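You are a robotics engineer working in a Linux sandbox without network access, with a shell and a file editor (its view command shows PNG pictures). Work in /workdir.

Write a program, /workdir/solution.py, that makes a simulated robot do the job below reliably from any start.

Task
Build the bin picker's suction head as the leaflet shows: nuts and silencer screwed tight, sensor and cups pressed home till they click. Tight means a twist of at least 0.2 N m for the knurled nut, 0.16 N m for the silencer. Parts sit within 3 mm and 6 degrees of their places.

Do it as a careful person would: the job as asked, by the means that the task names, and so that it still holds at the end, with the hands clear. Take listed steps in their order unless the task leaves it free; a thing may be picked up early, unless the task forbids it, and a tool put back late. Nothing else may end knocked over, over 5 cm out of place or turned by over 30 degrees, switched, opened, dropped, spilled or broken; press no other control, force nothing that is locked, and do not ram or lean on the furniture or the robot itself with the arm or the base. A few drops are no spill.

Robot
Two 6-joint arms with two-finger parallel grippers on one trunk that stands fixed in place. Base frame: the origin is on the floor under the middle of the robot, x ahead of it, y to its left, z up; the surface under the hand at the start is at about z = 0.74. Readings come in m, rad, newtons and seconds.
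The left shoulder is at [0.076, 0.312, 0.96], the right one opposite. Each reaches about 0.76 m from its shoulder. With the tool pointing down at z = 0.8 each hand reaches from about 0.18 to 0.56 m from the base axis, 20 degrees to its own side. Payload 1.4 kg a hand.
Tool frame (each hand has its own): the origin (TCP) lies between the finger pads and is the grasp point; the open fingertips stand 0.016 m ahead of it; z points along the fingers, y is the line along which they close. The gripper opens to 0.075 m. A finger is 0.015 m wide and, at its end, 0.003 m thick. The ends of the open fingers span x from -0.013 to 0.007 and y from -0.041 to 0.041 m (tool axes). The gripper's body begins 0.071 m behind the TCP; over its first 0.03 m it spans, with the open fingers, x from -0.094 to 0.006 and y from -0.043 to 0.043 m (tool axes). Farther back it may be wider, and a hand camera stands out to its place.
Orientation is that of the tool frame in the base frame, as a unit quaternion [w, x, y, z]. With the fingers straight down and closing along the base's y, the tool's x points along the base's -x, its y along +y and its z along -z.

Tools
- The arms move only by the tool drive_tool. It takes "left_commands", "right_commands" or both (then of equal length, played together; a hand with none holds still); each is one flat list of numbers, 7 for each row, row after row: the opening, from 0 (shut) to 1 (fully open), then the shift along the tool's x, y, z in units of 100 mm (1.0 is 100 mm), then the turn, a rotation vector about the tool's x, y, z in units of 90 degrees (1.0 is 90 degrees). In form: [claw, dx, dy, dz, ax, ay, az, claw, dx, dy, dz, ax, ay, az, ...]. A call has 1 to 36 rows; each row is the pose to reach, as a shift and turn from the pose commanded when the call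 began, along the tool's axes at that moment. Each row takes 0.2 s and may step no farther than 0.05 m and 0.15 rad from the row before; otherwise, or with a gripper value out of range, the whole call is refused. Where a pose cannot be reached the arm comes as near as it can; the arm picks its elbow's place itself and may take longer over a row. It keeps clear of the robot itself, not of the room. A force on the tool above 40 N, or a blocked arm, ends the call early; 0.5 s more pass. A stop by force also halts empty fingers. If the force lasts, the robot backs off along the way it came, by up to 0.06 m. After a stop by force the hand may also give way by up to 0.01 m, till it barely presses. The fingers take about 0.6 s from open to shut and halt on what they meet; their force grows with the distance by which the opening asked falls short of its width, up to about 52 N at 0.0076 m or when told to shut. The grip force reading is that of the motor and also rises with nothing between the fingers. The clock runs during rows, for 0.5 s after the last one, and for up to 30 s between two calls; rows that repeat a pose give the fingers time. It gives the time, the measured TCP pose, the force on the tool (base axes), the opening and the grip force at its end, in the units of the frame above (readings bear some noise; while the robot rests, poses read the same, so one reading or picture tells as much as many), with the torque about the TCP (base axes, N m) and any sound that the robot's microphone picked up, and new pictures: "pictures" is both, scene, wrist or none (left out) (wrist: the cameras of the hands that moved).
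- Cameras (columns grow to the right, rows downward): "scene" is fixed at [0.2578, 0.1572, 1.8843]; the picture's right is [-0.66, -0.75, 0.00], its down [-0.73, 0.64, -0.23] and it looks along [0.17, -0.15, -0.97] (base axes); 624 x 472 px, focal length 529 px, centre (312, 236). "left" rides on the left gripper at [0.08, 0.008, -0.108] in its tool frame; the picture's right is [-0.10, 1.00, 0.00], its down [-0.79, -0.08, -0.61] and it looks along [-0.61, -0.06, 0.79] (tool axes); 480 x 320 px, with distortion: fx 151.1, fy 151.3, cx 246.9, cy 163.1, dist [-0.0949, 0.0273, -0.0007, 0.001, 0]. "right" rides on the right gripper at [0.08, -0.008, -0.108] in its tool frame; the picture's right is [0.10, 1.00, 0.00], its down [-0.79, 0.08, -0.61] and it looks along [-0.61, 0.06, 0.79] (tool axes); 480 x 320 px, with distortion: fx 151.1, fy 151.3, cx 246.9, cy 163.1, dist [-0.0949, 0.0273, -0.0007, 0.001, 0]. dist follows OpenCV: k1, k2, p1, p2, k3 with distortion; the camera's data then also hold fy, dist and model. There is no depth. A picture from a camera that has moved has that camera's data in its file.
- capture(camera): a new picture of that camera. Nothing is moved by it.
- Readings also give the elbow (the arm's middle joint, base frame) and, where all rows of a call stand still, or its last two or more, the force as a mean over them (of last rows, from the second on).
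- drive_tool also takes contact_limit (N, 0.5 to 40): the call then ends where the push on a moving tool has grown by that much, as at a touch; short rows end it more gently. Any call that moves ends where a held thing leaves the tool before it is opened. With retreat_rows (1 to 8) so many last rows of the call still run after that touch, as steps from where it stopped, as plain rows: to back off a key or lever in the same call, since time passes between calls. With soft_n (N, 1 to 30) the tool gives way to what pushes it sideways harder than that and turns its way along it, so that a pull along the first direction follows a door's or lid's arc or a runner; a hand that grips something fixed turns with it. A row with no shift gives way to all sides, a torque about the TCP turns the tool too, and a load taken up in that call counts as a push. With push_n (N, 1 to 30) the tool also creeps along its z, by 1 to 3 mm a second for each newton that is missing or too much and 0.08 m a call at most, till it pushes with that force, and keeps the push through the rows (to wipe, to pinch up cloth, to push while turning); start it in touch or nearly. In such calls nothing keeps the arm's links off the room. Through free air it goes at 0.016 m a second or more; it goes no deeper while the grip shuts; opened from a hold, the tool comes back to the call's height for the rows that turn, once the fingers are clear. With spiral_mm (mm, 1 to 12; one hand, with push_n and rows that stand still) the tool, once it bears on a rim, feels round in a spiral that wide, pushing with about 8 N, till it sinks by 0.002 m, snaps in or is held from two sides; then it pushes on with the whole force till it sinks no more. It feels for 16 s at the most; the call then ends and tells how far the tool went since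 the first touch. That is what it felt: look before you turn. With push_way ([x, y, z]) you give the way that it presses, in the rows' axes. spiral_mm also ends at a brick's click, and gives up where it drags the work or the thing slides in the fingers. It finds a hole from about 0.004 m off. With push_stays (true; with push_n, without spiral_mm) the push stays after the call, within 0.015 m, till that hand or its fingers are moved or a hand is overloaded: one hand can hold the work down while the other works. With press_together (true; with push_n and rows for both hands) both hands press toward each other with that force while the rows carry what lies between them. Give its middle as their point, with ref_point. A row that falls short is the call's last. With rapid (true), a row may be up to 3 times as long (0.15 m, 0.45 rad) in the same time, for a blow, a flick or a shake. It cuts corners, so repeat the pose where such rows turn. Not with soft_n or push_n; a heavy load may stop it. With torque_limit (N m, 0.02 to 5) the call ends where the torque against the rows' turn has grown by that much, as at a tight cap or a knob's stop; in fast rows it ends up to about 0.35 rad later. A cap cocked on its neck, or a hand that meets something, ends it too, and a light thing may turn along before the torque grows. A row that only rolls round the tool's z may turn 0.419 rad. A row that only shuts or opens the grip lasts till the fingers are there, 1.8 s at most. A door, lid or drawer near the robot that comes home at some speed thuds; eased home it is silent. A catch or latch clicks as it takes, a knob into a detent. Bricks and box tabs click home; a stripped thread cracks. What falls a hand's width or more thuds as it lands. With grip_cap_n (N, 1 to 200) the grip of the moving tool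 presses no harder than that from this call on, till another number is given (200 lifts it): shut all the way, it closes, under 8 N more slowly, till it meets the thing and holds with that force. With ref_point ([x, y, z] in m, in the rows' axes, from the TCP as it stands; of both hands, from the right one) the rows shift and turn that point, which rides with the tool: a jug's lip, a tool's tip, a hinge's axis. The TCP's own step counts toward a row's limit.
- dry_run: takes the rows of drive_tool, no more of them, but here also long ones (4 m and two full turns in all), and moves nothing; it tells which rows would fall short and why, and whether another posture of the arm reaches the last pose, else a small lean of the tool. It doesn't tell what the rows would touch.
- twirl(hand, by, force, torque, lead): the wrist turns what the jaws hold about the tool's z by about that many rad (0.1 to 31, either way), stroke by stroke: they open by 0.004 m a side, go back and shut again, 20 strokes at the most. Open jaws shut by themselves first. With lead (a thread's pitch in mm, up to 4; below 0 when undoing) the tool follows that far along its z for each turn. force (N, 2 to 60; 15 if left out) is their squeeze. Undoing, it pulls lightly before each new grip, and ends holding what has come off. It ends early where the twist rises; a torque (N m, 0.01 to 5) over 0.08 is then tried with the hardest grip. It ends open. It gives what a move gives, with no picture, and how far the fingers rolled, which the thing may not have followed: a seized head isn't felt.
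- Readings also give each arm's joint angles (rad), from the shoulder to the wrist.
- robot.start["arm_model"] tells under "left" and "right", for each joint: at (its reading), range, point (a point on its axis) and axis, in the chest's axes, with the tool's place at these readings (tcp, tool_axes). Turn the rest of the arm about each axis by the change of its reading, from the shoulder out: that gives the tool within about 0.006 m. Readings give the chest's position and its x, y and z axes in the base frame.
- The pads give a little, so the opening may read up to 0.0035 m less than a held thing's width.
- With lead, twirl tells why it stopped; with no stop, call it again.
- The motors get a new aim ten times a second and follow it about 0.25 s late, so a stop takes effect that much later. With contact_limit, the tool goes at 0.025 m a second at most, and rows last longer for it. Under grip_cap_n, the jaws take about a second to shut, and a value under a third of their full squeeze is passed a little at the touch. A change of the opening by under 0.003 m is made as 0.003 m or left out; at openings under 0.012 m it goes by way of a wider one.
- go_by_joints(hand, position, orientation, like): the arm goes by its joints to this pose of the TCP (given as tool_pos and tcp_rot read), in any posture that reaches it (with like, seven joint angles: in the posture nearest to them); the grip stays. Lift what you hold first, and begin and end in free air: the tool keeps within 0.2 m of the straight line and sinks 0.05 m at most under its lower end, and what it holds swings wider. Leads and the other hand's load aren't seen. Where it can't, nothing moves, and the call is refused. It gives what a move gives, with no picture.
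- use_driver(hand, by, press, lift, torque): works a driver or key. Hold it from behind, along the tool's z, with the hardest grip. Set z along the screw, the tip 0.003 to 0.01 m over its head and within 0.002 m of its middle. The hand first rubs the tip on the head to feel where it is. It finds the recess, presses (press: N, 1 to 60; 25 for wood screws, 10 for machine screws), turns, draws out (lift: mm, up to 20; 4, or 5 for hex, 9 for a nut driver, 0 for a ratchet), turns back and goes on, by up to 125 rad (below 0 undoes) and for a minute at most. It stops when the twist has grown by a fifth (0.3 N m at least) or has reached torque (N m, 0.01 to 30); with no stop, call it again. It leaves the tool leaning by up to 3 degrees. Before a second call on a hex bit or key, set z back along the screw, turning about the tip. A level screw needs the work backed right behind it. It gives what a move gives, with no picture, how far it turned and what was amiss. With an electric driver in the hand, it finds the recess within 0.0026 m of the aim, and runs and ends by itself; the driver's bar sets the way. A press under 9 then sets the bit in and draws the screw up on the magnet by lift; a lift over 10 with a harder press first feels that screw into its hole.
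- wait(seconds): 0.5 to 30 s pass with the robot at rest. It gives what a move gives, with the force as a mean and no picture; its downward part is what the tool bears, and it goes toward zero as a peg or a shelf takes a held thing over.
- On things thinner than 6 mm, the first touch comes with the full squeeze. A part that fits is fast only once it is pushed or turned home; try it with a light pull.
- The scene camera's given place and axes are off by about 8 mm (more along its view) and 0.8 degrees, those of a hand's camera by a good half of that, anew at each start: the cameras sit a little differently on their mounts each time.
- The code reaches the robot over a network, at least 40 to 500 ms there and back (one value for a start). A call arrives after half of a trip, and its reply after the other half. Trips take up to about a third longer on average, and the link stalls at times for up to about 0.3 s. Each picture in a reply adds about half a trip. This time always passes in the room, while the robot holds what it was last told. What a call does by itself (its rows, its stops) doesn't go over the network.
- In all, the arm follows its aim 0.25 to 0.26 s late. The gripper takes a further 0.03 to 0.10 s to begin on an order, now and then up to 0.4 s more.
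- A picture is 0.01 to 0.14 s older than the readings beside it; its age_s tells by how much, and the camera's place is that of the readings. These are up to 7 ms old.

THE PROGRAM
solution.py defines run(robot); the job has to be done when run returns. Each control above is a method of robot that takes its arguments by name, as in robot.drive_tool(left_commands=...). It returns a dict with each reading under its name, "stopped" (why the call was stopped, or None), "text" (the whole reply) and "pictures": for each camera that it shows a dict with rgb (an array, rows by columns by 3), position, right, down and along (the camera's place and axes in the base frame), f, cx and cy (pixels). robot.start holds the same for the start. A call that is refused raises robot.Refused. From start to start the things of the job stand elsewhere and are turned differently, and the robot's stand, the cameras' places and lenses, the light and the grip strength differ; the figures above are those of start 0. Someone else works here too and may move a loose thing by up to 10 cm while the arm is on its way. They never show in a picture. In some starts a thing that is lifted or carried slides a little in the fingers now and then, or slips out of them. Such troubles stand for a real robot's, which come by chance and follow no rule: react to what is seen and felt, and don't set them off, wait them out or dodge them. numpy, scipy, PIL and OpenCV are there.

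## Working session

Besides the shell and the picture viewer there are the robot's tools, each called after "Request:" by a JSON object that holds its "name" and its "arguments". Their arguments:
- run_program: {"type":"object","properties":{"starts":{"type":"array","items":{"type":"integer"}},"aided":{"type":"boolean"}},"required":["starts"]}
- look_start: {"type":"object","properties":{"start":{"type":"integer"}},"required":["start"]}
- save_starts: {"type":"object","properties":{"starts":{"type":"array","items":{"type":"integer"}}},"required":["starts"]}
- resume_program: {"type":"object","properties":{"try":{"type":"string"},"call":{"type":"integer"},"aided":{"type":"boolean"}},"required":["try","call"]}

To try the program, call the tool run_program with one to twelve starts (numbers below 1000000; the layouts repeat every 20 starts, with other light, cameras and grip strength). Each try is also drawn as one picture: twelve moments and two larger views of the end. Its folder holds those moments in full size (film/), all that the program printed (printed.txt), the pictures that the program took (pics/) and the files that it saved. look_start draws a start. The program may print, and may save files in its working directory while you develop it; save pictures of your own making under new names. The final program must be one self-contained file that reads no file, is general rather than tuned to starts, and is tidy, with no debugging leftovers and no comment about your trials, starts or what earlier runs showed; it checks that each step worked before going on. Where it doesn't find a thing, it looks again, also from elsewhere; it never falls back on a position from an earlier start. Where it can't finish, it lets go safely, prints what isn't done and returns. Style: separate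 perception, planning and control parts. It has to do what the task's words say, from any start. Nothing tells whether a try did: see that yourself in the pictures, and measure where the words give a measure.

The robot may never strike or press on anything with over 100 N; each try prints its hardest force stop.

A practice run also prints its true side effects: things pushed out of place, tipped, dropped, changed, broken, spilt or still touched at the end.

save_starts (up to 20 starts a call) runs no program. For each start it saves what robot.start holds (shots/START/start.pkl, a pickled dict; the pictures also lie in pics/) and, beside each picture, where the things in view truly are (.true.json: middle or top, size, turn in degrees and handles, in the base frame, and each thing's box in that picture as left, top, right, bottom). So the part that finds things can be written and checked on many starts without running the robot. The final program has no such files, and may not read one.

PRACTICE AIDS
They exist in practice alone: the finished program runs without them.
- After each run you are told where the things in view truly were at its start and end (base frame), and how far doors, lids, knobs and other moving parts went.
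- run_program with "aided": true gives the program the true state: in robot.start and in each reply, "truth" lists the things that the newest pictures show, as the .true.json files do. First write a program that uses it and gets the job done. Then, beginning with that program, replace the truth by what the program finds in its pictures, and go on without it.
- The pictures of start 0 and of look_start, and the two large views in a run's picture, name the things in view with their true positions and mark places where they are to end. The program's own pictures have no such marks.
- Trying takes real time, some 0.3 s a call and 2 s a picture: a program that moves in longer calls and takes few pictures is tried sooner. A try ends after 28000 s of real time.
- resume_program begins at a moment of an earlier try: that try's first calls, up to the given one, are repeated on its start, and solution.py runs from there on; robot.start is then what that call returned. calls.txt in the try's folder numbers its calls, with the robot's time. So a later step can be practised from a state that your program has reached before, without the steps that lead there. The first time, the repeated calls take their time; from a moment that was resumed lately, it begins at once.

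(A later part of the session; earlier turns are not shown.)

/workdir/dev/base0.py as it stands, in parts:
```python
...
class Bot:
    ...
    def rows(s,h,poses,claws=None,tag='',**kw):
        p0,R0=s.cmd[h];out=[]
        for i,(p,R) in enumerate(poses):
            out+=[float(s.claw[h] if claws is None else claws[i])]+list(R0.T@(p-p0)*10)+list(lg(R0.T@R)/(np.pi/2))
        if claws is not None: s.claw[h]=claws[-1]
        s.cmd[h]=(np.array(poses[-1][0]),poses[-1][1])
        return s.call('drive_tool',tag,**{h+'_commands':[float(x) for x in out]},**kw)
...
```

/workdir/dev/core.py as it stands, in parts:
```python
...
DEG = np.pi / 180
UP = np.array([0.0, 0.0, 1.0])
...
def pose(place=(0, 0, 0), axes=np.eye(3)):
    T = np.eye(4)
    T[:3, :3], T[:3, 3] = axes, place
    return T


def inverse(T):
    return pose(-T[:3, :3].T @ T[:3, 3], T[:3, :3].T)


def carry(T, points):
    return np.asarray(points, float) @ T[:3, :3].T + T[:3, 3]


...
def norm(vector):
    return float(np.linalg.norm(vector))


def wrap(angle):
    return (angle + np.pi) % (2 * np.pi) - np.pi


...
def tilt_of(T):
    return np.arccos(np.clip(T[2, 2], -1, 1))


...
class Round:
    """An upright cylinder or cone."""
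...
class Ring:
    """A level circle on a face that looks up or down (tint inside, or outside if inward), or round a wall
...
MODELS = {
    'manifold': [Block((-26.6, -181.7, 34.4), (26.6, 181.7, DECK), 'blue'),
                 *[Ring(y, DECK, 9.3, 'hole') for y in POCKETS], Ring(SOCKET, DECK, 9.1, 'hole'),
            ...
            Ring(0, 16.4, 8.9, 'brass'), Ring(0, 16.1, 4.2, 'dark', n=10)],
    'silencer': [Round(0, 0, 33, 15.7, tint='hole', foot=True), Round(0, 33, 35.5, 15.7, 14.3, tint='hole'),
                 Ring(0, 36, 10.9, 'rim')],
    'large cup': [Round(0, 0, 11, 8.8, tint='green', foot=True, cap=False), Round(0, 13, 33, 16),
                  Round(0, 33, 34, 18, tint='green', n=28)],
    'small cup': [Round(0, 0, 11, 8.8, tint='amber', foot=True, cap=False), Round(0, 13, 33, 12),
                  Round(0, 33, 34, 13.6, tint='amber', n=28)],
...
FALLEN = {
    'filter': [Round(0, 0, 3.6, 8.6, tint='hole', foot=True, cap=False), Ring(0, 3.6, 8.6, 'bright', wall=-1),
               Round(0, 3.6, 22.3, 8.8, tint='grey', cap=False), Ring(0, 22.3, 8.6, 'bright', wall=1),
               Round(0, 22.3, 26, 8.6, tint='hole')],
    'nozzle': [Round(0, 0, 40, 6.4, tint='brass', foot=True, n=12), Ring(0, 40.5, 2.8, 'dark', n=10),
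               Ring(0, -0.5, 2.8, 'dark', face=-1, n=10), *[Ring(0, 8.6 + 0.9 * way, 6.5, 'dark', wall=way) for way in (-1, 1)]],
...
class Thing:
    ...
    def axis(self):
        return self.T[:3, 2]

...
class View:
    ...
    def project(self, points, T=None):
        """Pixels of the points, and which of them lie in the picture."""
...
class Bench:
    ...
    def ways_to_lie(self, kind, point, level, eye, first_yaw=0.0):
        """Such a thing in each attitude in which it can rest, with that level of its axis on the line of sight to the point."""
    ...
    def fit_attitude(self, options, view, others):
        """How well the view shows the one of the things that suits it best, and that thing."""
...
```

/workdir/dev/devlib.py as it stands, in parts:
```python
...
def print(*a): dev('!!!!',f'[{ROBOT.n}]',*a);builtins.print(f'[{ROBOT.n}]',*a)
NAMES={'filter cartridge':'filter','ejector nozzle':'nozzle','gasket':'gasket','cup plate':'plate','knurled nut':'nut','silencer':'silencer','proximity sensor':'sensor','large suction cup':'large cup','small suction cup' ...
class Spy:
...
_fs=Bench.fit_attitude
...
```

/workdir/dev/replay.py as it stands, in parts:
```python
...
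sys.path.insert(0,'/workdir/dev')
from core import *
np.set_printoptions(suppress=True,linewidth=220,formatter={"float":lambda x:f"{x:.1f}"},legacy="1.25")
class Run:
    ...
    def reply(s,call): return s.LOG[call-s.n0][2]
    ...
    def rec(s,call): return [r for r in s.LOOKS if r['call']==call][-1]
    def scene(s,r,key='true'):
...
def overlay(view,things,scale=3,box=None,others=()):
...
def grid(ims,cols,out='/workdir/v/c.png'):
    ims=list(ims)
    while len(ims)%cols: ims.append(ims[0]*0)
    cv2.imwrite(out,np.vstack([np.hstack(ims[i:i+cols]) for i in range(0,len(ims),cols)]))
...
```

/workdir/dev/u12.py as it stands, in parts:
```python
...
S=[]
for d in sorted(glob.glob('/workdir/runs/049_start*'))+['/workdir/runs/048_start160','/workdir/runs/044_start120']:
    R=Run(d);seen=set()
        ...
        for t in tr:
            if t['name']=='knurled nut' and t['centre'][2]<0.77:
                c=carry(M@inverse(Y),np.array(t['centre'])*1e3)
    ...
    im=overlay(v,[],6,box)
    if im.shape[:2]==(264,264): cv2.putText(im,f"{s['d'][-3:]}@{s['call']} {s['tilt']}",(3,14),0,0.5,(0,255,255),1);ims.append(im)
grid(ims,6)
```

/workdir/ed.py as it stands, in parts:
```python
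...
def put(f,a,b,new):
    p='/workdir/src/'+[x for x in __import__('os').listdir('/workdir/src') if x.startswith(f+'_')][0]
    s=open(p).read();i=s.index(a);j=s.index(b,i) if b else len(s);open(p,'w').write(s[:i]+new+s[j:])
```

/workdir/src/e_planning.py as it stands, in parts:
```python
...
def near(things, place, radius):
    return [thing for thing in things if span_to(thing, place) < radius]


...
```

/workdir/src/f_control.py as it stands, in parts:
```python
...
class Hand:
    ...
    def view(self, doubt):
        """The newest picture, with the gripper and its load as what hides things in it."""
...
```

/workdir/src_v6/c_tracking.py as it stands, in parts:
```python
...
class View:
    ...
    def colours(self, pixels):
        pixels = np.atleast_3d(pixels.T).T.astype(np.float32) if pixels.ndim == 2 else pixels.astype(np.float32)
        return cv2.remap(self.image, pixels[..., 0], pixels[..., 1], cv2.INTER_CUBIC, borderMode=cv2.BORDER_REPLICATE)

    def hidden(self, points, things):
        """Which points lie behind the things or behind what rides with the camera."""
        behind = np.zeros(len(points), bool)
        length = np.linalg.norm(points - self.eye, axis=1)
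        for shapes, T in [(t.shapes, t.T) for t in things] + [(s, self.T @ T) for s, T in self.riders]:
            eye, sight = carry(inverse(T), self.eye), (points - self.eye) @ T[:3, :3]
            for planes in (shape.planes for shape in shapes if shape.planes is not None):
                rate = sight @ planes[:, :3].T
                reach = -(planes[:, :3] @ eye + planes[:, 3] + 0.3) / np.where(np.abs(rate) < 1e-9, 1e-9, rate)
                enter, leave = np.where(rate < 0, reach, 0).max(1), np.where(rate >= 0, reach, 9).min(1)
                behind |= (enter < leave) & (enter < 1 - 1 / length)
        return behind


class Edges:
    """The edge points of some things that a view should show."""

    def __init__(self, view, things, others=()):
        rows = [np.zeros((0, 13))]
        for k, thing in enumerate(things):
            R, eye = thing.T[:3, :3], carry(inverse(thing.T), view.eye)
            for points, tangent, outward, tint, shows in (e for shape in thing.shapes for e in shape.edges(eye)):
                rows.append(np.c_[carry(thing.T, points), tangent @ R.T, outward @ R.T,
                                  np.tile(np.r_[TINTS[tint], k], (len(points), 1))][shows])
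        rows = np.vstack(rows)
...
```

View /workdir/v/c.png

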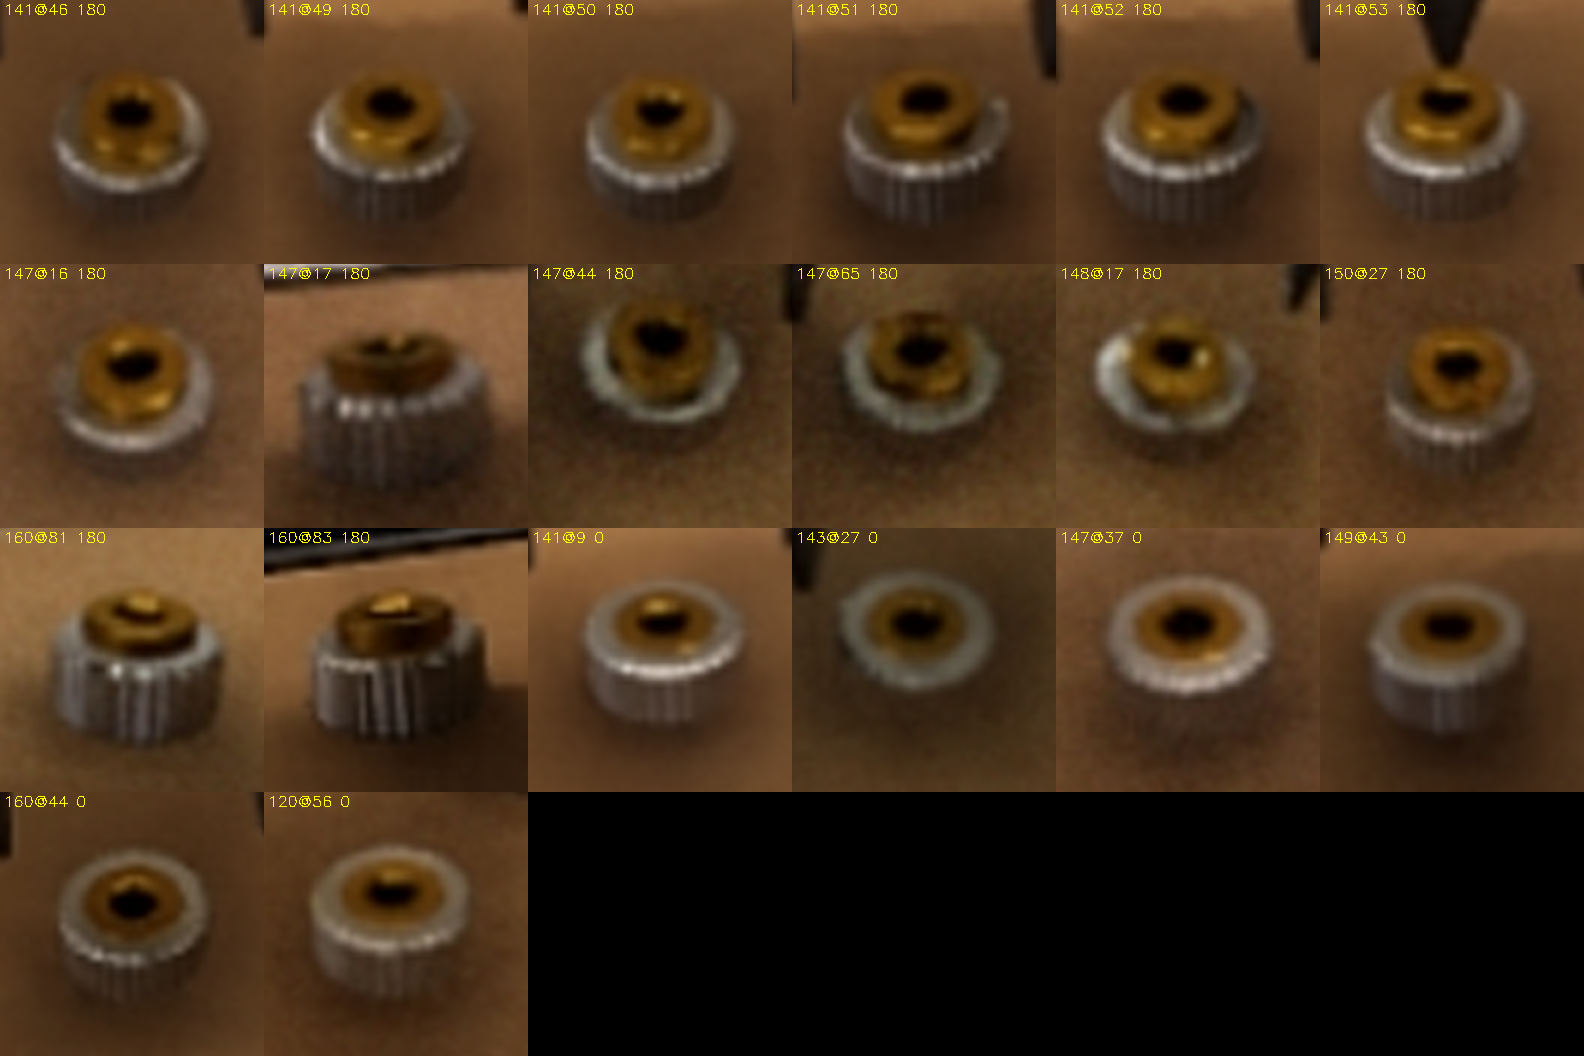

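```bash
cd /workdir/dev; export OMP_NUM_THREADS=1 OPENBLAS_NUM_THREADS=1; cat > u18.py <<'E'
from replay import *
import glob
NAMES={'filter cartridge':'filter','ejector nozzle':'nozzle','knurled nut':'nut','silencer':'silencer','proximity sensor':'sensor','large suction cup':'large cup','small suction cup':'small cup'}
S=[]
for d in sorted(glob.glob('/workdir/runs/04[23459]_start*'))+['/workdir/runs/048_start160']:
    try: R=Run(d)
    except Exception as e: print(d,e);continue
    seen=set()
    for r in R.LOOKS:
        if 'after' not in r or r['call'] in seen or (r['call'],r['side']) not in R.files or r['load'] is not None: continue
        seen.add(r['call']);tr=R.reply(r['call']).get('truth') or []
        M=[T for k,T,f in r['things'] if k=='manifold'][0];Y=pose(np.array([565.5,49.5,740]))
        loose=[(r['things'][i][0],r['after'][i][:3,3]) for i in r['loose']]
        for t in tr:
            k=NAMES.get(t['name'])
            if k and t['centre'][2]<0.775:
                c=carry(M@inverse(Y),np.array(t['centre'])*1e3)
                close=any(kk==k and norm((p-c)[:2])<30 for kk,p in loose)
                if (t['tilt']>20 or close) and r['true'][2,3]>772 and norm(r['true'][:3,3]-c)<260 and r['width']>25:
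                    S.append(dict(d=d,call=r['call'],c=c,kind=k,tilt=t['tilt'],yaw=t['yaw'],close=close,t=t,dist=norm(r['true'][:3,3]-c)))
pickle.dump(S,open('/tmp/fallen.pkl','wb'));print(len(S))
import collections
print(sorted(collections.Counter((s['kind'],int(round(s['tilt']/90)),s['close']) for s in S).items()))
print(S[0]['t'],[s['t'] for s in S if s['tilt']>60][0])
ims=[];Rs={}
for kind in ['nut','sensor','nozzle','filter','silencer','large cup','small cup']:
  ss=[s for s in S if s['close'] and s['kind']==kind and 30<s['tilt']];up=[s for s in S if s['close'] and s['kind']==kind and s['tilt']<30]
  for s in [ss[i] for i in np.linspace(0,len(ss)-1,6).astype(int)]+[up[0],up[-1]] if ss else []:
    R=Rs.setdefault(s['d'],None) or Run(s['d']);Rs[s['d']]=R
    b,h,l=R.scene(R.rec(s['call']));v=h.view((0,)*6)
    p=v.project(s['c'][None])[0][0];u,w=480-p[0],320-p[1];box=(int(u-30),int(w-30),int(u-30)+60,int(w-30)+60)
    im=overlay(v,[],3,box)
    if im.shape[:2]!=(180,180): im=np.zeros((180,180,3),np.uint8)
    cv2.putText(im,f"{s['d'][-3:]}@{s['call']} {s['tilt']}",(3,14),0,0.5,(0,255,255),1);ims.append(im)
grid(ims,8)
E
python3 u18.py
```

```text
744
[(('filter', 0, True), 36), (('filter', 1, False), 21), (('filter', 1, True), 76), (('filter', 2, True), 7), (('large cup', 0, True), 28), (('large cup', 1, False), 2), (('large cup', 1, True), 3), (('large cup', 2, False), 26), (('nozzle', 0, True), 34), (('nozzle', 1, False), 36), (('nozzle', 1, True), 2), (('nut', 0, False), 7), (('nut', 0, True), 63), (('nut', 1, False), 19), (('nut', 1, True), 25), (('nut', 2, False), 12), (('nut', 2, True), 17), (('sensor', 0, True), 37), (('sensor', 1, False), 69), (('sensor', 1, True), 72), (('silencer', 0, True), 42), (('silencer', 1, False), 27), (('silencer', 1, True), 4), (('small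 cup', 0, False), 1), (('small cup', 0, True), 45), (('small cup', 1, False), 19), (('small cup', 1, True), 6), (('small cup', 2, False), 6), (('small cup', 2, True), 2)]
{'name': 'proximity sensor', 'centre': [0.476, -0.348, 0.766], 'size': [0.018, 0.018, 0.044], 'yaw': -90.0, 'tilt': 0, 'foot_top_z': [0.744, 0.788]} {'name': 'proximity sensor', 'centre': [0.517, -0.384, 0.749], 'size': [0.018, 0.018, 0.044], 'yaw': 4.0, 'tilt': 90, 'foot_top_z': [0.74, 0.758]}
```

View /workdir/v/c.png

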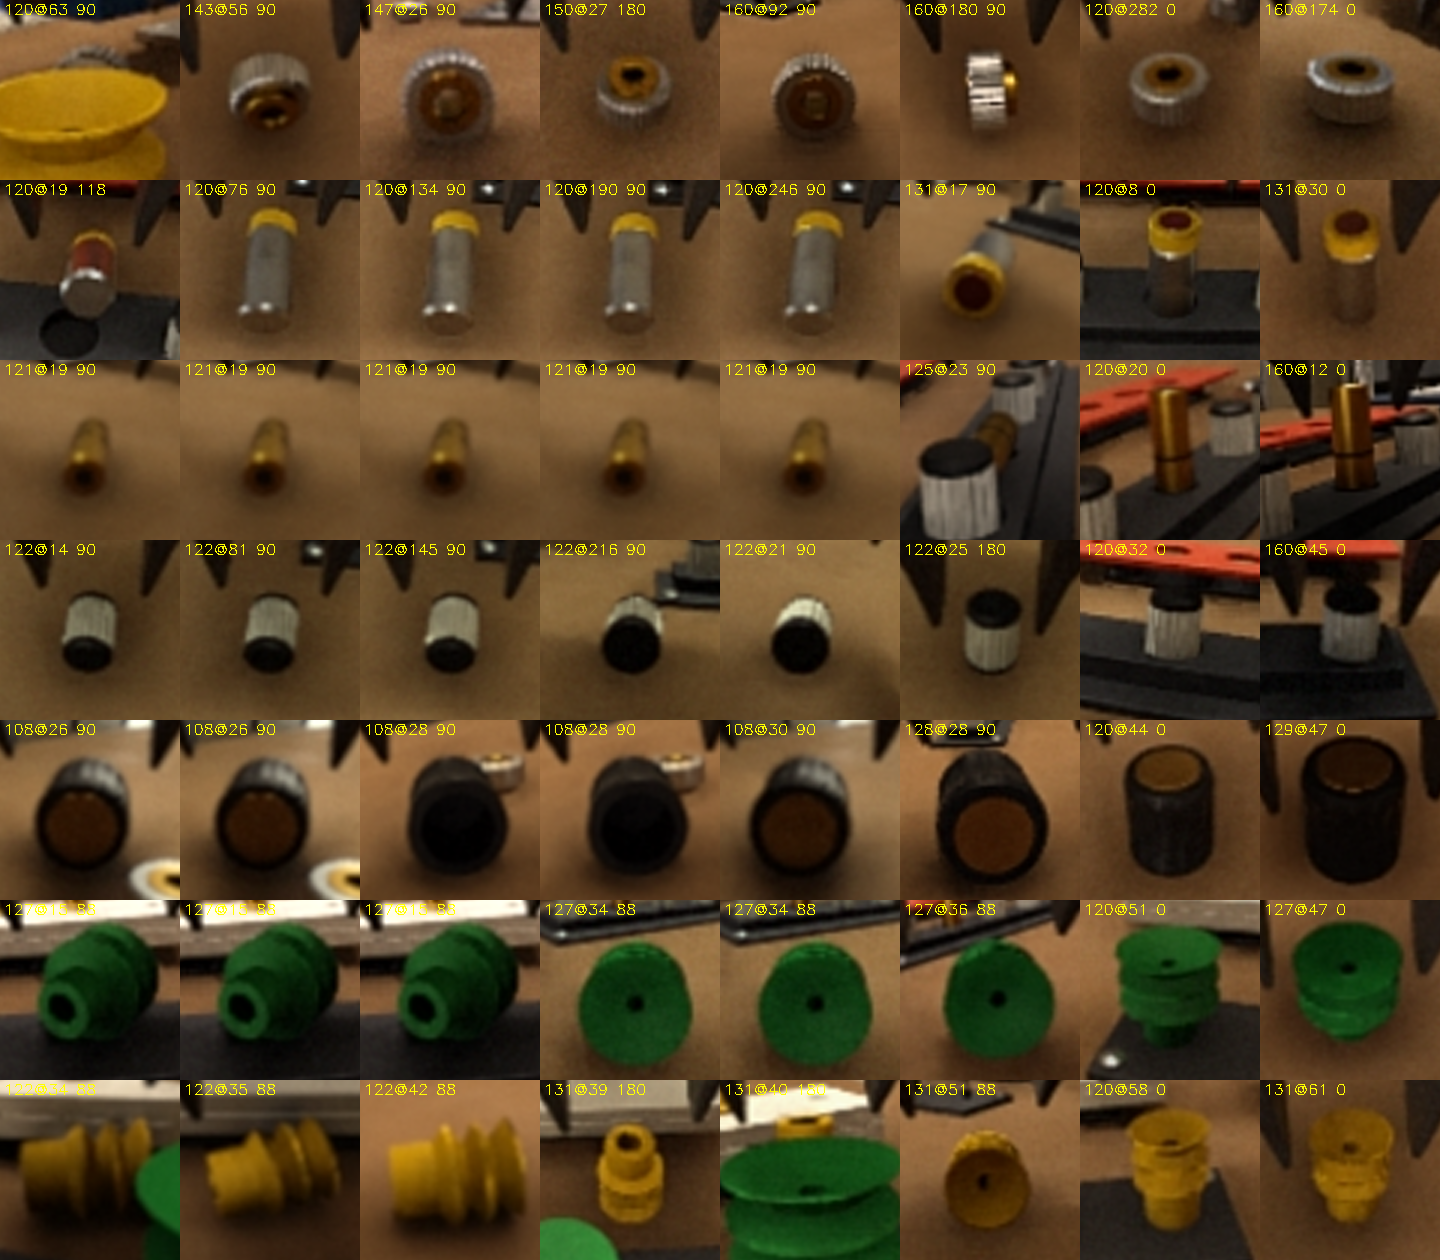

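```bash
cd /workdir; python3 - <<'E'
import sys;sys.path.insert(0,'/workdir')
from ed import *
put('c',"    def hidden(self, points, things):","\n\nclass Edges:",'''    def hits(self, points, things, riders=True):
        """For each solid of the things, and of what rides with the camera, what part of the way to each point is clear of it."""
        found = [np.full(len(points), np.inf)]
        for shapes, T in [(t.shapes, t.T) for t in things] + [(s, self.T @ T) for s, T in self.riders if riders]:
            eye, sight = carry(inverse(T), self.eye), (points - self.eye) @ T[:3, :3]
            for planes in (shape.planes for shape in shapes if shape.planes is not None):
                rate = sight @ planes[:, :3].T
                reach = -(planes[:, :3] @ eye + planes[:, 3] + 0.3) / np.where(np.abs(rate) < 1e-9, 1e-9, rate)
                enter, leave = np.where(rate < 0, reach, 0).max(1), np.where(rate >= 0, reach, 9).min(1)
                found.append(np.where(enter < leave, enter, np.inf))
        return np.array(found)

    def hidden(self, points, things):
        """Which points lie behind the things or behind what rides with the camera."""
        return self.hits(points, things).min(0) < 1 - 1 / np.linalg.norm(points - self.eye, axis=1)
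''')
E
grep -n "class Edges" -B4 src/c_tracking.py; python3 build.py devlib; cd dev; cat > like.py <<'E'
from replay import *
COL=dict(table=(115,75,42),steel=(115,100,88),brass=(130,80,12),black=(18,14,12),pale=(170,160,140),yellow=(170,120,10),green=(15,90,25),maroon=(80,20,15),bronze=(105,60,22))
def cup(r,c): return [(0,11,8.8,8.8,c),(11,15,9,r-0.5,c),(15,33,r-2,r-2,c),(31,34,r-2,r,c),(-0.2,1,4,4,'black')]
PAINT={'nut':[(4,15.6,14,14,'steel'),(0,16,9.3,9.3,'brass'),(-0.2,16.2,4.4,4.4,'black')],
 'filter':[(0,26,8.8,8.8,'black'),(3.6,22.3,9.1,9.1,'pale')],
 'nozzle':[(0,40,6.7,6.7,'brass'),(-0.2,40.2,3,3,'black')],
 'sensor':[(0,37,8.9,8.9,'steel'),(37,44.3,9.2,9.2,'yellow'),(44,44.6,5.6,5.6,'maroon')],
 'silencer':[(0,35.5,16,16,'black'),(35,36,11.2,11.2,'bronze')],
 'large cup':cup(18,'green'),'small cup':cup(13.6,'yellow')}
SH={k:[Round(0,*p[:4]) for p in v] for k,v in PAINT.items()}
def likeness(view,thing,others,centre=None,shift=1,dbg=False,lum=0.6):
    c=thing.middle if centre is None else centre
    sight=(c-view.eye)/norm(c-view.eye);a=np.cross(sight,UP);a/=norm(a);b=np.cross(sight,a)
    R=np.hypot(thing.radius,thing.height/2)+4
    u,v=np.mgrid[-1:1:41j,-1:1:41j];m=np.hypot(u,v)<=1;u,v=u[m],v[m]
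    pts=c+R*(np.outer(u,a)+np.outer(v,b))
    own=view.hits(pts,[Thing(thing.kind,thing.T,shapes=SH[thing.kind])],False);lab=own.argmin(0)
    px,ins=view.project(pts)
    oth=view.hits(pts,others).min(0)
    known=ins&~(oth<own.min(0))
    if (known&(lab>0)).sum()<0.3*(lab>0).sum() or known.sum()<50: return 0.0
    def hue(c):
        l=np.log(np.maximum(c,0)+14.0);return l-lum*l.mean(-1,keepdims=True)
    want=hue(np.array([COL['table']]+[COL[p[4]] for p in PAINT[thing.kind]],float))[lab][known];want-=want.mean(0)
    sh=np.mgrid[-shift:shift+.1:0.5,-shift:shift+.1:0.5].reshape(2,-1).T
    seen=hue(view.colours(px[known][None]+sh[:,None]));seen-=seen.mean(1,keepdims=True)
    return float(((seen*want).sum((1,2))/np.sqrt((seen**2).sum((1,2))*(want**2).sum()+1e-9)).max())
E
cat > u19.py <<'E'
from like import *
import time
S=pickle.load(open('/tmp/fallen.pkl','rb'));rng=np.random.default_rng(0);Rs={};out=[];cnt={}
for s in S:
    key=(s['d'],s['kind'],tuple((s['c']/4).round()),round(s['tilt']/90))
    cnt[key]=cnt.get(key,0)+1
    if cnt[key]>(2 if s['tilt']<20 else 4): continue
    if s['d'] not in Rs: Rs={s['d']:Run(s['d'])}
    R=Rs[s['d']];b,h,l=R.scene(R.rec(s['call']));v=h.view((0,)*6)
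    b.things=[t for t in b.things if not(t.kind==s['kind'] and norm(t.middle-s['c'])<30)]
    if not v.project(s['c'][None])[1][0] or v.hidden(s['c'][None]+UP*5,[t for t in b.things if t.kind not in('rack','tray')])[0]: continue
    oth=near(b.things,s['c'],200);H=Thing(s['kind'],pose()).height;res=[]
    for t in b.ways_to_lie(s['kind'],s['c']+rng.normal(0,1.5,3),H/2,v.eye):
        e,t=b.fit_attitude.__wrapped__([t],v,oth) if 0 else _fs(b,[t],v,oth)
        res.append((e,t.T,t.fallen))
    out.append((s,res))
pickle.dump(out,open('/tmp/fits.pkl','wb'));print(len(out))
E
sed -i 's/^from core import \*/from core import *\nfrom core import _fs/' replay.py 2>/dev/null; export OMP_NUM_THREADS=1 OPENBLAS_NUM_THREADS=1; cat ../build.py; time python3 u19.py
```

```text
55-        """Which points lie behind the things or behind what rides with the camera."""
56-        return self.hits(points, things).min(0) < 1 - 1 / np.linalg.norm(points - self.eye, axis=1)
57-
58-
59:class Edges:
1925 lines ['devlib']
import sys,glob,os
os.chdir('/workdir')
parts=[open(f).read() for f in sorted(glob.glob('src/[a-z]_*.py'))]
core=''.join(parts).rstrip('\n')+'\n'
open('dev/core.py','w').write(core)
tail=''.join('\n\n'+open(f'dev/{t}.py').read() for t in sys.argv[1:])
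open('solution.py','w').write(core+tail)
compile(core+tail,'solution.py','exec');print(len(core.splitlines()),'lines',sys.argv[1:])Traceback (most recent call last):
  File "/workdir/dev/u19.py", line 1, in <module>
    from like import *
  File "/workdir/dev/like.py", line 1, in <module>
    from replay import *
  File "/workdir/dev/replay.py", line 4, in <module>
    from core import _fs
ImportError: cannot import name '_fs' from 'core' (/workdir/dev/core.py)

real	0m0.370s
user	0m0.336s
sys	0m0.032s
```

```bash
cd /workdir/dev; sed -i '/import _fs/d' replay.py; sed -i 's/e,t=b.fit_attitude.__wrapped__.*/e,t=b.fit_attitude([t],v,oth)/' u19.py; export OMP_NUM_THREADS=1 OPENBLAS_NUM_THREADS=1; time python3 u19.py; cat > u20.py <<'E'
from like import *
import collections
out=pickle.load(open('/tmp/fits.pkl','rb'));Rs={};res2=[]
for s,res in out:
    if s['d'] not in Rs: Rs={s['d']:Run(s['d'])}
    R=Rs[s['d']];b,h,l=R.scene(R.rec(s['call']));v=h.view((0,)*6)
    b.things=[t for t in b.things if not(t.kind==s['kind'] and norm(t.middle-s['c'])<30)];oth=near(b.things,s['c'],200)
    ts=[Thing(s['kind'],T,f) for e,T,f in res]
    res2.append((s,[(e,likeness(v,t,oth),likeness(v,t,oth,s['c']),tilt_of(t.T)/DEG,np.arctan2(t.axis[1],t.axis[0])/DEG,norm((t.middle-s['c'])[:2])) for (e,_,_),t in zip(res,ts)]))
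pickle.dump(res2,open('/tmp/fits2.pkl','wb'))
for s,r in res2:
    if 80<s['tilt']<100 and s['close']:
        r=np.array(r);i=(r[:,0]+r[:,1]).argmax();print(s['kind'],s['yaw'],(r[i]*[100,100,100,1,1,1]).round())
E
time python3 u20.py | head -60
```

```text
443
sensor -108.0 [65.0 30.0 30.0 90.0 -18.0 3.0]
sensor -108.0 [62.0 70.0 69.0 89.0 -20.0 1.0]
sensor -105.0 [62.0 26.0 26.0 89.0 -14.0 3.0]
sensor -105.0 [77.0 67.0 67.0 88.0 -15.0 2.0]
sensor -90.0 [57.0 24.0 24.0 91.0 -1.0 1.0]
sensor -90.0 [62.0 70.0 69.0 89.0 -2.0 2.0]
sensor -91.0 [68.0 16.0 17.0 89.0 -3.0 2.0]
sensor -91.0 [67.0 69.0 70.0 90.0 -0.0 1.0]
sensor -90.0 [62.0 21.0 20.0 92.0 -3.0 1.0]
sensor -90.0 [71.0 71.0 70.0 89.0 -1.0 2.0]
sensor -91.0 [55.0 23.0 23.0 91.0 -1.0 1.0]
sensor -91.0 [69.0 71.0 71.0 90.0 -2.0 1.0]
sensor -91.0 [55.0 24.0 25.0 91.0 -1.0 1.0]
sensor -91.0 [65.0 74.0 72.0 89.0 -1.0 1.0]
sensor -90.0 [73.0 23.0 23.0 90.0 -1.0 1.0]
sensor -90.0 [67.0 71.0 70.0 90.0 2.0 2.0]
sensor -90.0 [60.0 15.0 15.0 88.0 -2.0 5.0]
sensor -90.0 [77.0 70.0 70.0 89.0 -2.0 2.0]
sensor -90.0 [47.0 22.0 22.0 92.0 2.0 0.0]
sensor -90.0 [71.0 69.0 68.0 89.0 -3.0 2.0]
sensor -90.0 [54.0 14.0 14.0 89.0 -3.0 5.0]
sensor -90.0 [71.0 67.0 68.0 89.0 1.0 2.0]
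nozzle -59.0 [70.0 51.0 52.0 93.0 -151.0 1.0]
filter 120.0 [76.0 88.0 88.0 90.0 -150.0 1.0]
filter 71.0 [77.0 88.0 88.0 90.0 160.0 2.0]
filter 71.0 [78.0 87.0 87.0 90.0 -20.0 1.0]
filter 85.0 [78.0 87.0 87.0 90.0 176.0 1.0]
filter 85.0 [79.0 88.0 88.0 90.0 -6.0 1.0]
filter 88.0 [82.0 84.0 84.0 90.0 -1.0 1.0]
filter 88.0 [76.0 87.0 88.0 90.0 -2.0 1.0]
filter 88.0 [84.0 85.0 85.0 89.0 -2.0 2.0]
filter 88.0 [78.0 88.0 88.0 90.0 -2.0 1.0]
filter 88.0 [82.0 85.0 84.0 90.0 -177.0 1.0]
filter 88.0 [78.0 87.0 88.0 90.0 -1.0 1.0]
filter 91.0 [88.0 83.0 83.0 90.0 2.0 1.0]
filter 91.0 [71.0 88.0 88.0 90.0 -180.0 1.0]
filter 89.0 [79.0 84.0 84.0 90.0 180.0 1.0]
filter 89.0 [83.0 88.0 88.0 89.0 178.0 1.0]
filter 88.0 [84.0 85.0 85.0 89.0 -2.0 2.0]
filter 88.0 [71.0 88.0 88.0 90.0 -1.0 2.0]
filter 88.0 [79.0 86.0 85.0 90.0 -3.0 2.0]
filter 88.0 [74.0 88.0 88.0 90.0 -2.0 2.0]
filter 88.0 [80.0 85.0 84.0 90.0 178.0 1.0]
filter 88.0 [78.0 89.0 89.0 90.0 -1.0 1.0]
filter 88.0 [82.0 85.0 84.0 91.0 -0.0 1.0]
filter 88.0 [74.0 88.0 89.0 91.0 -2.0 1.0]
filter 88.0 [77.0 85.0 85.0 89.0 178.0 1.0]
filter 88.0 [74.0 88.0 88.0 91.0 -2.0 1.0]
filter 88.0 [84.0 85.0 85.0 89.0 -2.0 2.0]
filter 88.0 [76.0 88.0 88.0 90.0 -1.0 1.0]
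sensor 149.0 [68.0 21.0 21.0 91.0 59.0 2.0]
sensor 149.0 [26.0 15.0 0.0 91.0 59.0 6.0]
nut -168.0 [89.0 72.0 72.0 90.0 -75.0 2.0]
nut -168.0 [67.0 36.0 36.0 89.0 -75.0 3.0]
filter 115.0 [69.0 89.0 90.0 90.0 25.0 1.0]
filter 165.0 [77.0 85.0 85.0 90.0 -105.0 3.0]
filter 165.0 [71.0 80.0 78.0 90.0 75.0 5.0]
filter -56.0 [71.0 84.0 84.0 89.0 34.0 2.0]
filter -56.0 [77.0 83.0 82.0 90.0 -146.0 2.0]
filter -56.0 [82.0 85.0 85.0 91.0 -144.0 2.0]
real	1m10.389s
user	1m9.752s
sys	0m0.124s

real	1m31.798s
user	1m31.389s
sys	0m0.139s
```

```bash
cd /workdir/dev; export OMP_NUM_THREADS=1 OPENBLAS_NUM_THREADS=1; cat > u21.py <<'E'
from like import *
import collections
res2=pickle.load(open('/tmp/fits2.pkl','rb'))
def ok(s,o):
    t=s['tilt'];u=o[3]
    if s['kind']=='filter': t=min(t,180-t);u=min(u,180-u)
    if abs(t-u)>22 or o[5]>9: return False
    return not 30<t<150 or abs(wrap(2*(s['yaw']+90-o[4])*DEG))/2<20*DEG
for name,f in (('edge',lambda r:r[:,0]),('e+.5l',lambda r:r[:,0]+.5*r[:,1]),('e+l',lambda r:r[:,0]+r[:,1]),('e+2l',lambda r:r[:,0]+2*r[:,1]),('e+4l',lambda r:r[:,0]+4*r[:,1]),('l',lambda r:r[:,1]),('e+2lc',lambda r:r[:,0]+2*r[:,2]),('any',None)):
    C=collections.defaultdict(list)
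    for s,r in res2:
        r=np.array(r);C[s['kind'][:6],min(int(round(s['tilt']/90)),1 if s['kind']!='nut' else 2)].append(any(ok(s,o) for o in r) if f is None else ok(s,r[f(r).argmax()]))
    print(f'{name:6}',' '.join(f'{k[0]}{k[1]}:{sum(v)}/{len(v)}' for k,v in sorted(C.items())),sum(map(sum,C.values())))
fits=pickle.load(open('/tmp/fits.pkl','rb'));ims=[];Rs={}
for (s,r),(_,res) in zip(res2,fits):
    r=np.array(r);i=(r[:,0]+2*r[:,1]).argmax()
    if ok(s,r[i]) and r[i,1]>0.45: continue
    if s['d'] not in Rs: Rs={s['d']:Run(s['d'])}
    R=Rs[s['d']];b,h,l=R.scene(R.rec(s['call']));v=h.view((0,)*6)
    p=v.project(s['c'][None])[0][0];u,w=480-p[0],320-p[1];box=(int(u-25),int(w-25),int(u-25)+50,int(w-25)+50)
    im=overlay(v,[Thing(s['kind'],res[i][1],res[i][2])],3,box)
    if im.shape[:2]!=(150,150): continue
    cv2.putText(im,f"{s['d'][-3:]}@{s['call']} {s['tilt']}",(3,12),0,0.4,(0,255,255),1);cv2.putText(im,f"{'ok' if ok(s,r[i]) else 'BAD'} {r[i,0]:.2f} {r[i,1]:.2f} {r[i,3]:.0f}",(3,145),0,0.4,(0,255,255),1);ims.append(im)
print(len(ims));grid(ims[:90],10)
E
python3 u21.py
```

```text
edge   filter0:7/30 filter1:54/55 large 0:17/17 large 1:10/13 nozzle0:5/18 nozzle1:15/18 nut0:56/60 nut1:31/33 nut2:10/18 sensor0:7/26 sensor1:49/60 silenc0:21/25 silenc1:14/14 small 0:26/28 small 1:25/28 347
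e+.5l  filter0:10/30 filter1:54/55 large 0:17/17 large 1:10/13 nozzle0:5/18 nozzle1:16/18 nut0:56/60 nut1:32/33 nut2:12/18 sensor0:7/26 sensor1:53/60 silenc0:24/25 silenc1:14/14 small 0:26/28 small 1:25/28 361
e+l    filter0:12/30 filter1:54/55 large 0:17/17 large 1:11/13 nozzle0:5/18 nozzle1:16/18 nut0:56/60 nut1:32/33 nut2:12/18 sensor0:7/26 sensor1:52/60 silenc0:25/25 silenc1:14/14 small 0:26/28 small 1:26/28 365
e+2l   filter0:14/30 filter1:54/55 large 0:17/17 large 1:11/13 nozzle0:7/18 nozzle1:16/18 nut0:56/60 nut1:32/33 nut2:11/18 sensor0:8/26 sensor1:51/60 silenc0:25/25 silenc1:14/14 small 0:26/28 small 1:24/28 366
e+4l   filter0:14/30 filter1:54/55 large 0:17/17 large 1:11/13 nozzle0:8/18 nozzle1:16/18 nut0:56/60 nut1:32/33 nut2:11/18 sensor0:9/26 sensor1:51/60 silenc0:25/25 silenc1:14/14 small 0:26/28 small 1:23/28 367
l      filter0:15/30 filter1:54/55 large 0:17/17 large 1:8/13 nozzle0:4/18 nozzle1:14/18 nut0:55/60 nut1:32/33 nut2:11/18 sensor0:10/26 sensor1:45/60 silenc0:25/25 silenc1:14/14 small 0:26/28 small 1:22/28 352
e+2lc  filter0:16/30 filter1:54/55 large 0:17/17 large 1:12/13 nozzle0:5/18 nozzle1:16/18 nut0:56/60 nut1:32/33 nut2:11/18 sensor0:8/26 sensor1:52/60 silenc0:25/25 silenc1:14/14 small 0:26/28 small 1:24/28 368
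any    filter0:20/30 filter1:55/55 large 0:17/17 large 1:13/13 nozzle0:10/18 nozzle1:17/18 nut0:56/60 nut1:33/33 nut2:18/18 sensor0:10/26 sensor1:57/60 silenc0:25/25 silenc1:14/14 small 0:26/28 small 1:28/28 399
123
```

View /workdir/v/c.png

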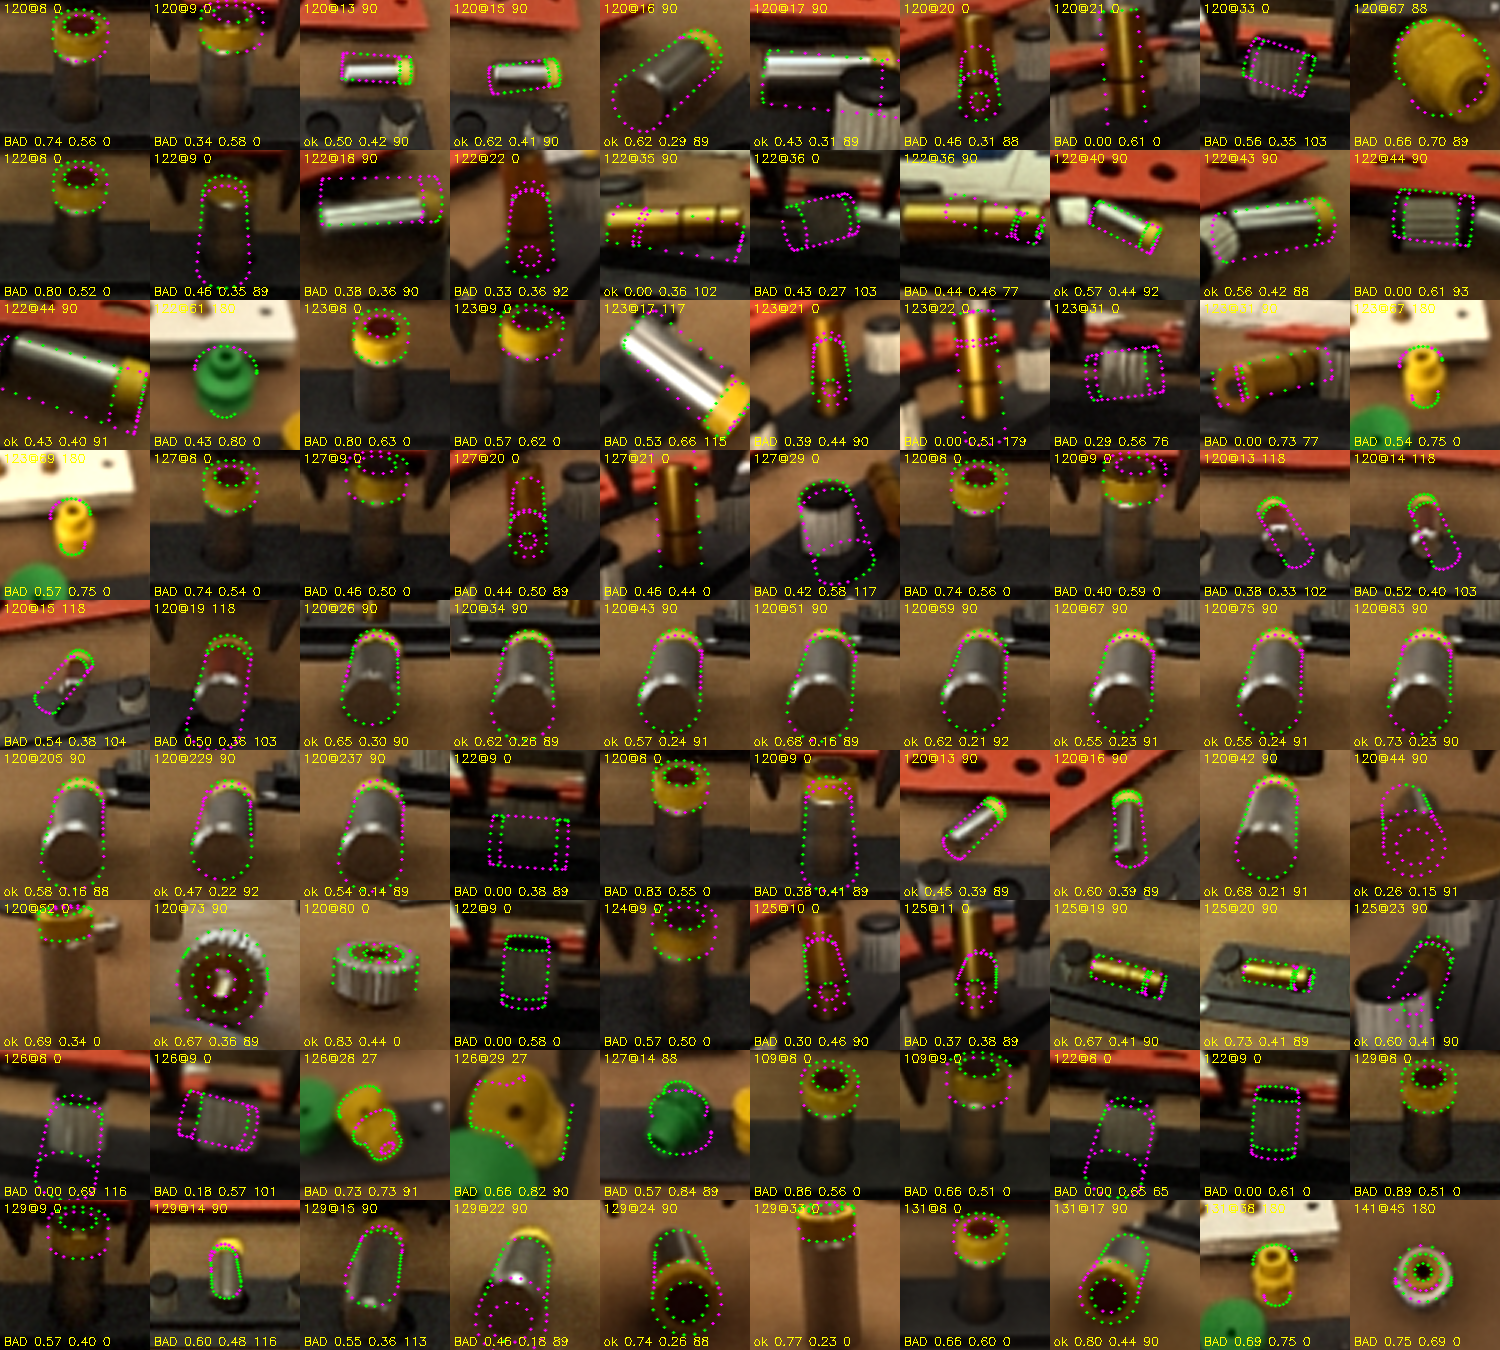

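```bash
cd /workdir/dev; export OMP_NUM_THREADS=1 OPENBLAS_NUM_THREADS=1; cat > u22.py <<'E'
from like import *
import collections,core
S=[s for s in pickle.load(open('/tmp/fallen.pkl','rb')) if s['kind']=='nut' and (s['tilt']<10 or s['tilt']>170)]
Rs={};D=[]
for s in S:
    if s['d'] not in Rs: Rs={s['d']:Run(s['d'])}
    R=Rs[s['d']];b,h,l=R.scene(R.rec(s['call']));v=h.view((0,)*6)
    b.things=[t for t in b.things if not(t.kind==s['kind'] and norm(t.middle-s['c'])<30)]
    if not v.project(s['c'][None])[1][0] or v.hidden(s['c'][None]+UP*5,b.things)[0]: continue
    D.append((s,b,v))
pickle.dump([(s,b,v) for s,b,v in D],open('/tmp/nutviews.pkl','wb')) if 0 else None
def test(name,verbose=False):
    rng=np.random.default_rng(0);rows=[]
    for s,b,v in D:
        oth=near(b.things,s['c'],200);o=b.ways_to_lie('nut',s['c']+rng.normal(0,1.5,3),8,v.eye)[:2]
        r=[b.fit_attitude([t],v,oth) for t in o];l=[likeness(v,t,oth) for e,t in r]
        el=np.degrees(np.arcsin((v.eye-s['c'])[2]/norm(v.eye-s['c'])))
        rows.append((s['tilt'],s['close'],el,norm(v.eye-s['c']),r[0][0]*100,r[1][0]*100,l[0]*100,l[1]*100))
    A=np.array(rows)
    if verbose: print(A[A[:,0]>90].round().astype(int));print(A[A[:,0]<90][::4].round().astype(int))
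    for w in (0,1,2,4):
        d=A[:,5]-A[:,4]+w*(A[:,7]-A[:,6]);f=A[:,0]>90;c=A[:,1]>0
        print(name,w,'flipped close',np.sort(d[f&c]).round().astype(int)[:6],'far',np.sort(d[f&~c]).round().astype(int)[:4],'upright',np.sort(d[~f]).round().astype(int)[-6:])
test('base',True)
base=list(FALLEN['nut'])
FALLEN['nut']=base+[Ring(0,4.3,13.3,'bright',wall=1),Ring(0,15,13.3,'bright',wall=-1)]
test('bright')
FALLEN['nut']=[Round(0,4,15.3,13.8,tint='grey',foot=True,cap=False,n=14),Ring(0,4.3,13.3,'bright',wall=1),Round(0,0,4,9,tint='brass',foot=True,cap=False,n=20), Ring(0,4,9,'brass',wall=1,n=20),Ring(0,-0.1,4.2,'dark',face=-1,n=10),Round(0,15,16.3,9)]
test('same')
E
python3 u22.py
```

```text
[[180   0  65 261  74  80  69  67]
 [180   1  49 172  62  65  68  75]
 [180   1  42 169  69  80  60  70]
 [180   1  46 178  60  80  64  72]
 [180   1  38 158  56  81  54  72]
 [180   1  39 160  58  75  58  72]
 [180   0  55 278  76  64  54  53]
 [180   1  49 159  56  78  68  75]
 [180   1  18 138  50  86  29  41]
 [180   0  64 254  77  67  50  47]
 [180   1  50 167  44  48  51  71]
 [180   0  82 303  92  76  54  53]
 [180   1  49 163  48  78  66  70]
 [180   0  63 261  77  71  60  57]
 [180   1  48 171  63  57  51  63]
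 [180   0  59 268  72  61  54  51]
 [180   0  89 308 100  89  34  33]
 [180   0  61 268  69  67  56  53]
 [180   0  57 285  64  59  49  48]
 [180   1  55 159  57  73  70  72]
 [180   1  55 151  57  79  73  73]
 [180   1  55 153  48  73  71  72]
 [180   1  55 153  53  69  69  70]
 [180   0  65 263  81  78  56  53]
 [180   1  50 168  50  73  72  76]
 [180   1  24 155  51  92  43  51]
 [180   1  20 152  53  94  25  36]]
[[  0   1  41 166  85  60  69  50]
 [  0   1  22 160  83  52  44   7]
 [  0   1  49 174  94  64  76  61]
 [  0   1  45 160  87  67  70  51]
 [  0   1  42 168  96  48  69  51]
 [  0   1  39 155  77  48  71  51]
 [  0   1  40 154  96  62  69  50]
 [  0   1  50 159  85  56  79  67]
 [  0   1  42 155  91  55  64  45]
 [  0   1  49 167  92  69  76  63]
 [  0   1  49 169  93  61  73  58]
 [  0   1  50 167  87  57  76  63]
 [  0   1  35 164  94  62  55  32]
 [  0   1  24 156  94  46  37  24]
 [  0   1  49 174  91  59  75  62]]
base 0 flipped close [-6  3  4 11 16 16] far [-16 -12 -11 -11] upright [-23 -23 -22 -20 -16 -13]
base 1 flipped close [ 7  9 17 18 21 22] far [-17 -14 -13 -13] upright [-39 -39 -38 -37 -33 -28]
base 2 flipped close [15 18 19 21 22 28] far [-18 -16 -16 -13] upright [-54 -52 -52 -50 -49 -44]
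base 4 flipped close [20 23 26 28 31 41] far [-22 -21 -20 -16] upright [-81 -79 -79 -76 -75 -74]
bright 0 flipped close [1 5 5 7 7 7] far [-20 -13 -11 -10] upright [-29 -29 -28 -26 -26 -15]
bright 1 flipped close [ 7 11 12 12 14 17] far [-21 -16 -12 -12] upright [-45 -44 -40 -39 -36 -30]
bright 2 flipped close [ 9 12 13 18 20 26] far [-21 -18 -14 -13] upright [-58 -58 -53 -53 -45 -37]
bright 4 flipped close [13 13 14 22 32 34] far [-24 -23 -19 -15] upright [-82 -82 -81 -79 -74 -41]
same 0 flipped close [ 0  7 10 10 13 17] far [-5 -3 -2 -1] upright [-14 -14 -13 -13  -9   0]
same 1 flipped close [11 14 16 18 20 22] far [-7 -6 -4 -3] upright [-30 -30 -29 -29 -25 -18]
same 2 flipped close [15 17 22 23 23 23] far [-9 -9 -7 -3] upright [-44 -44 -40 -37 -37 -29]
same 4 flipped close [15 16 22 24 35 45] far [-14 -13 -13  -9] upright [-72 -72 -71 -71 -53 -30]
```

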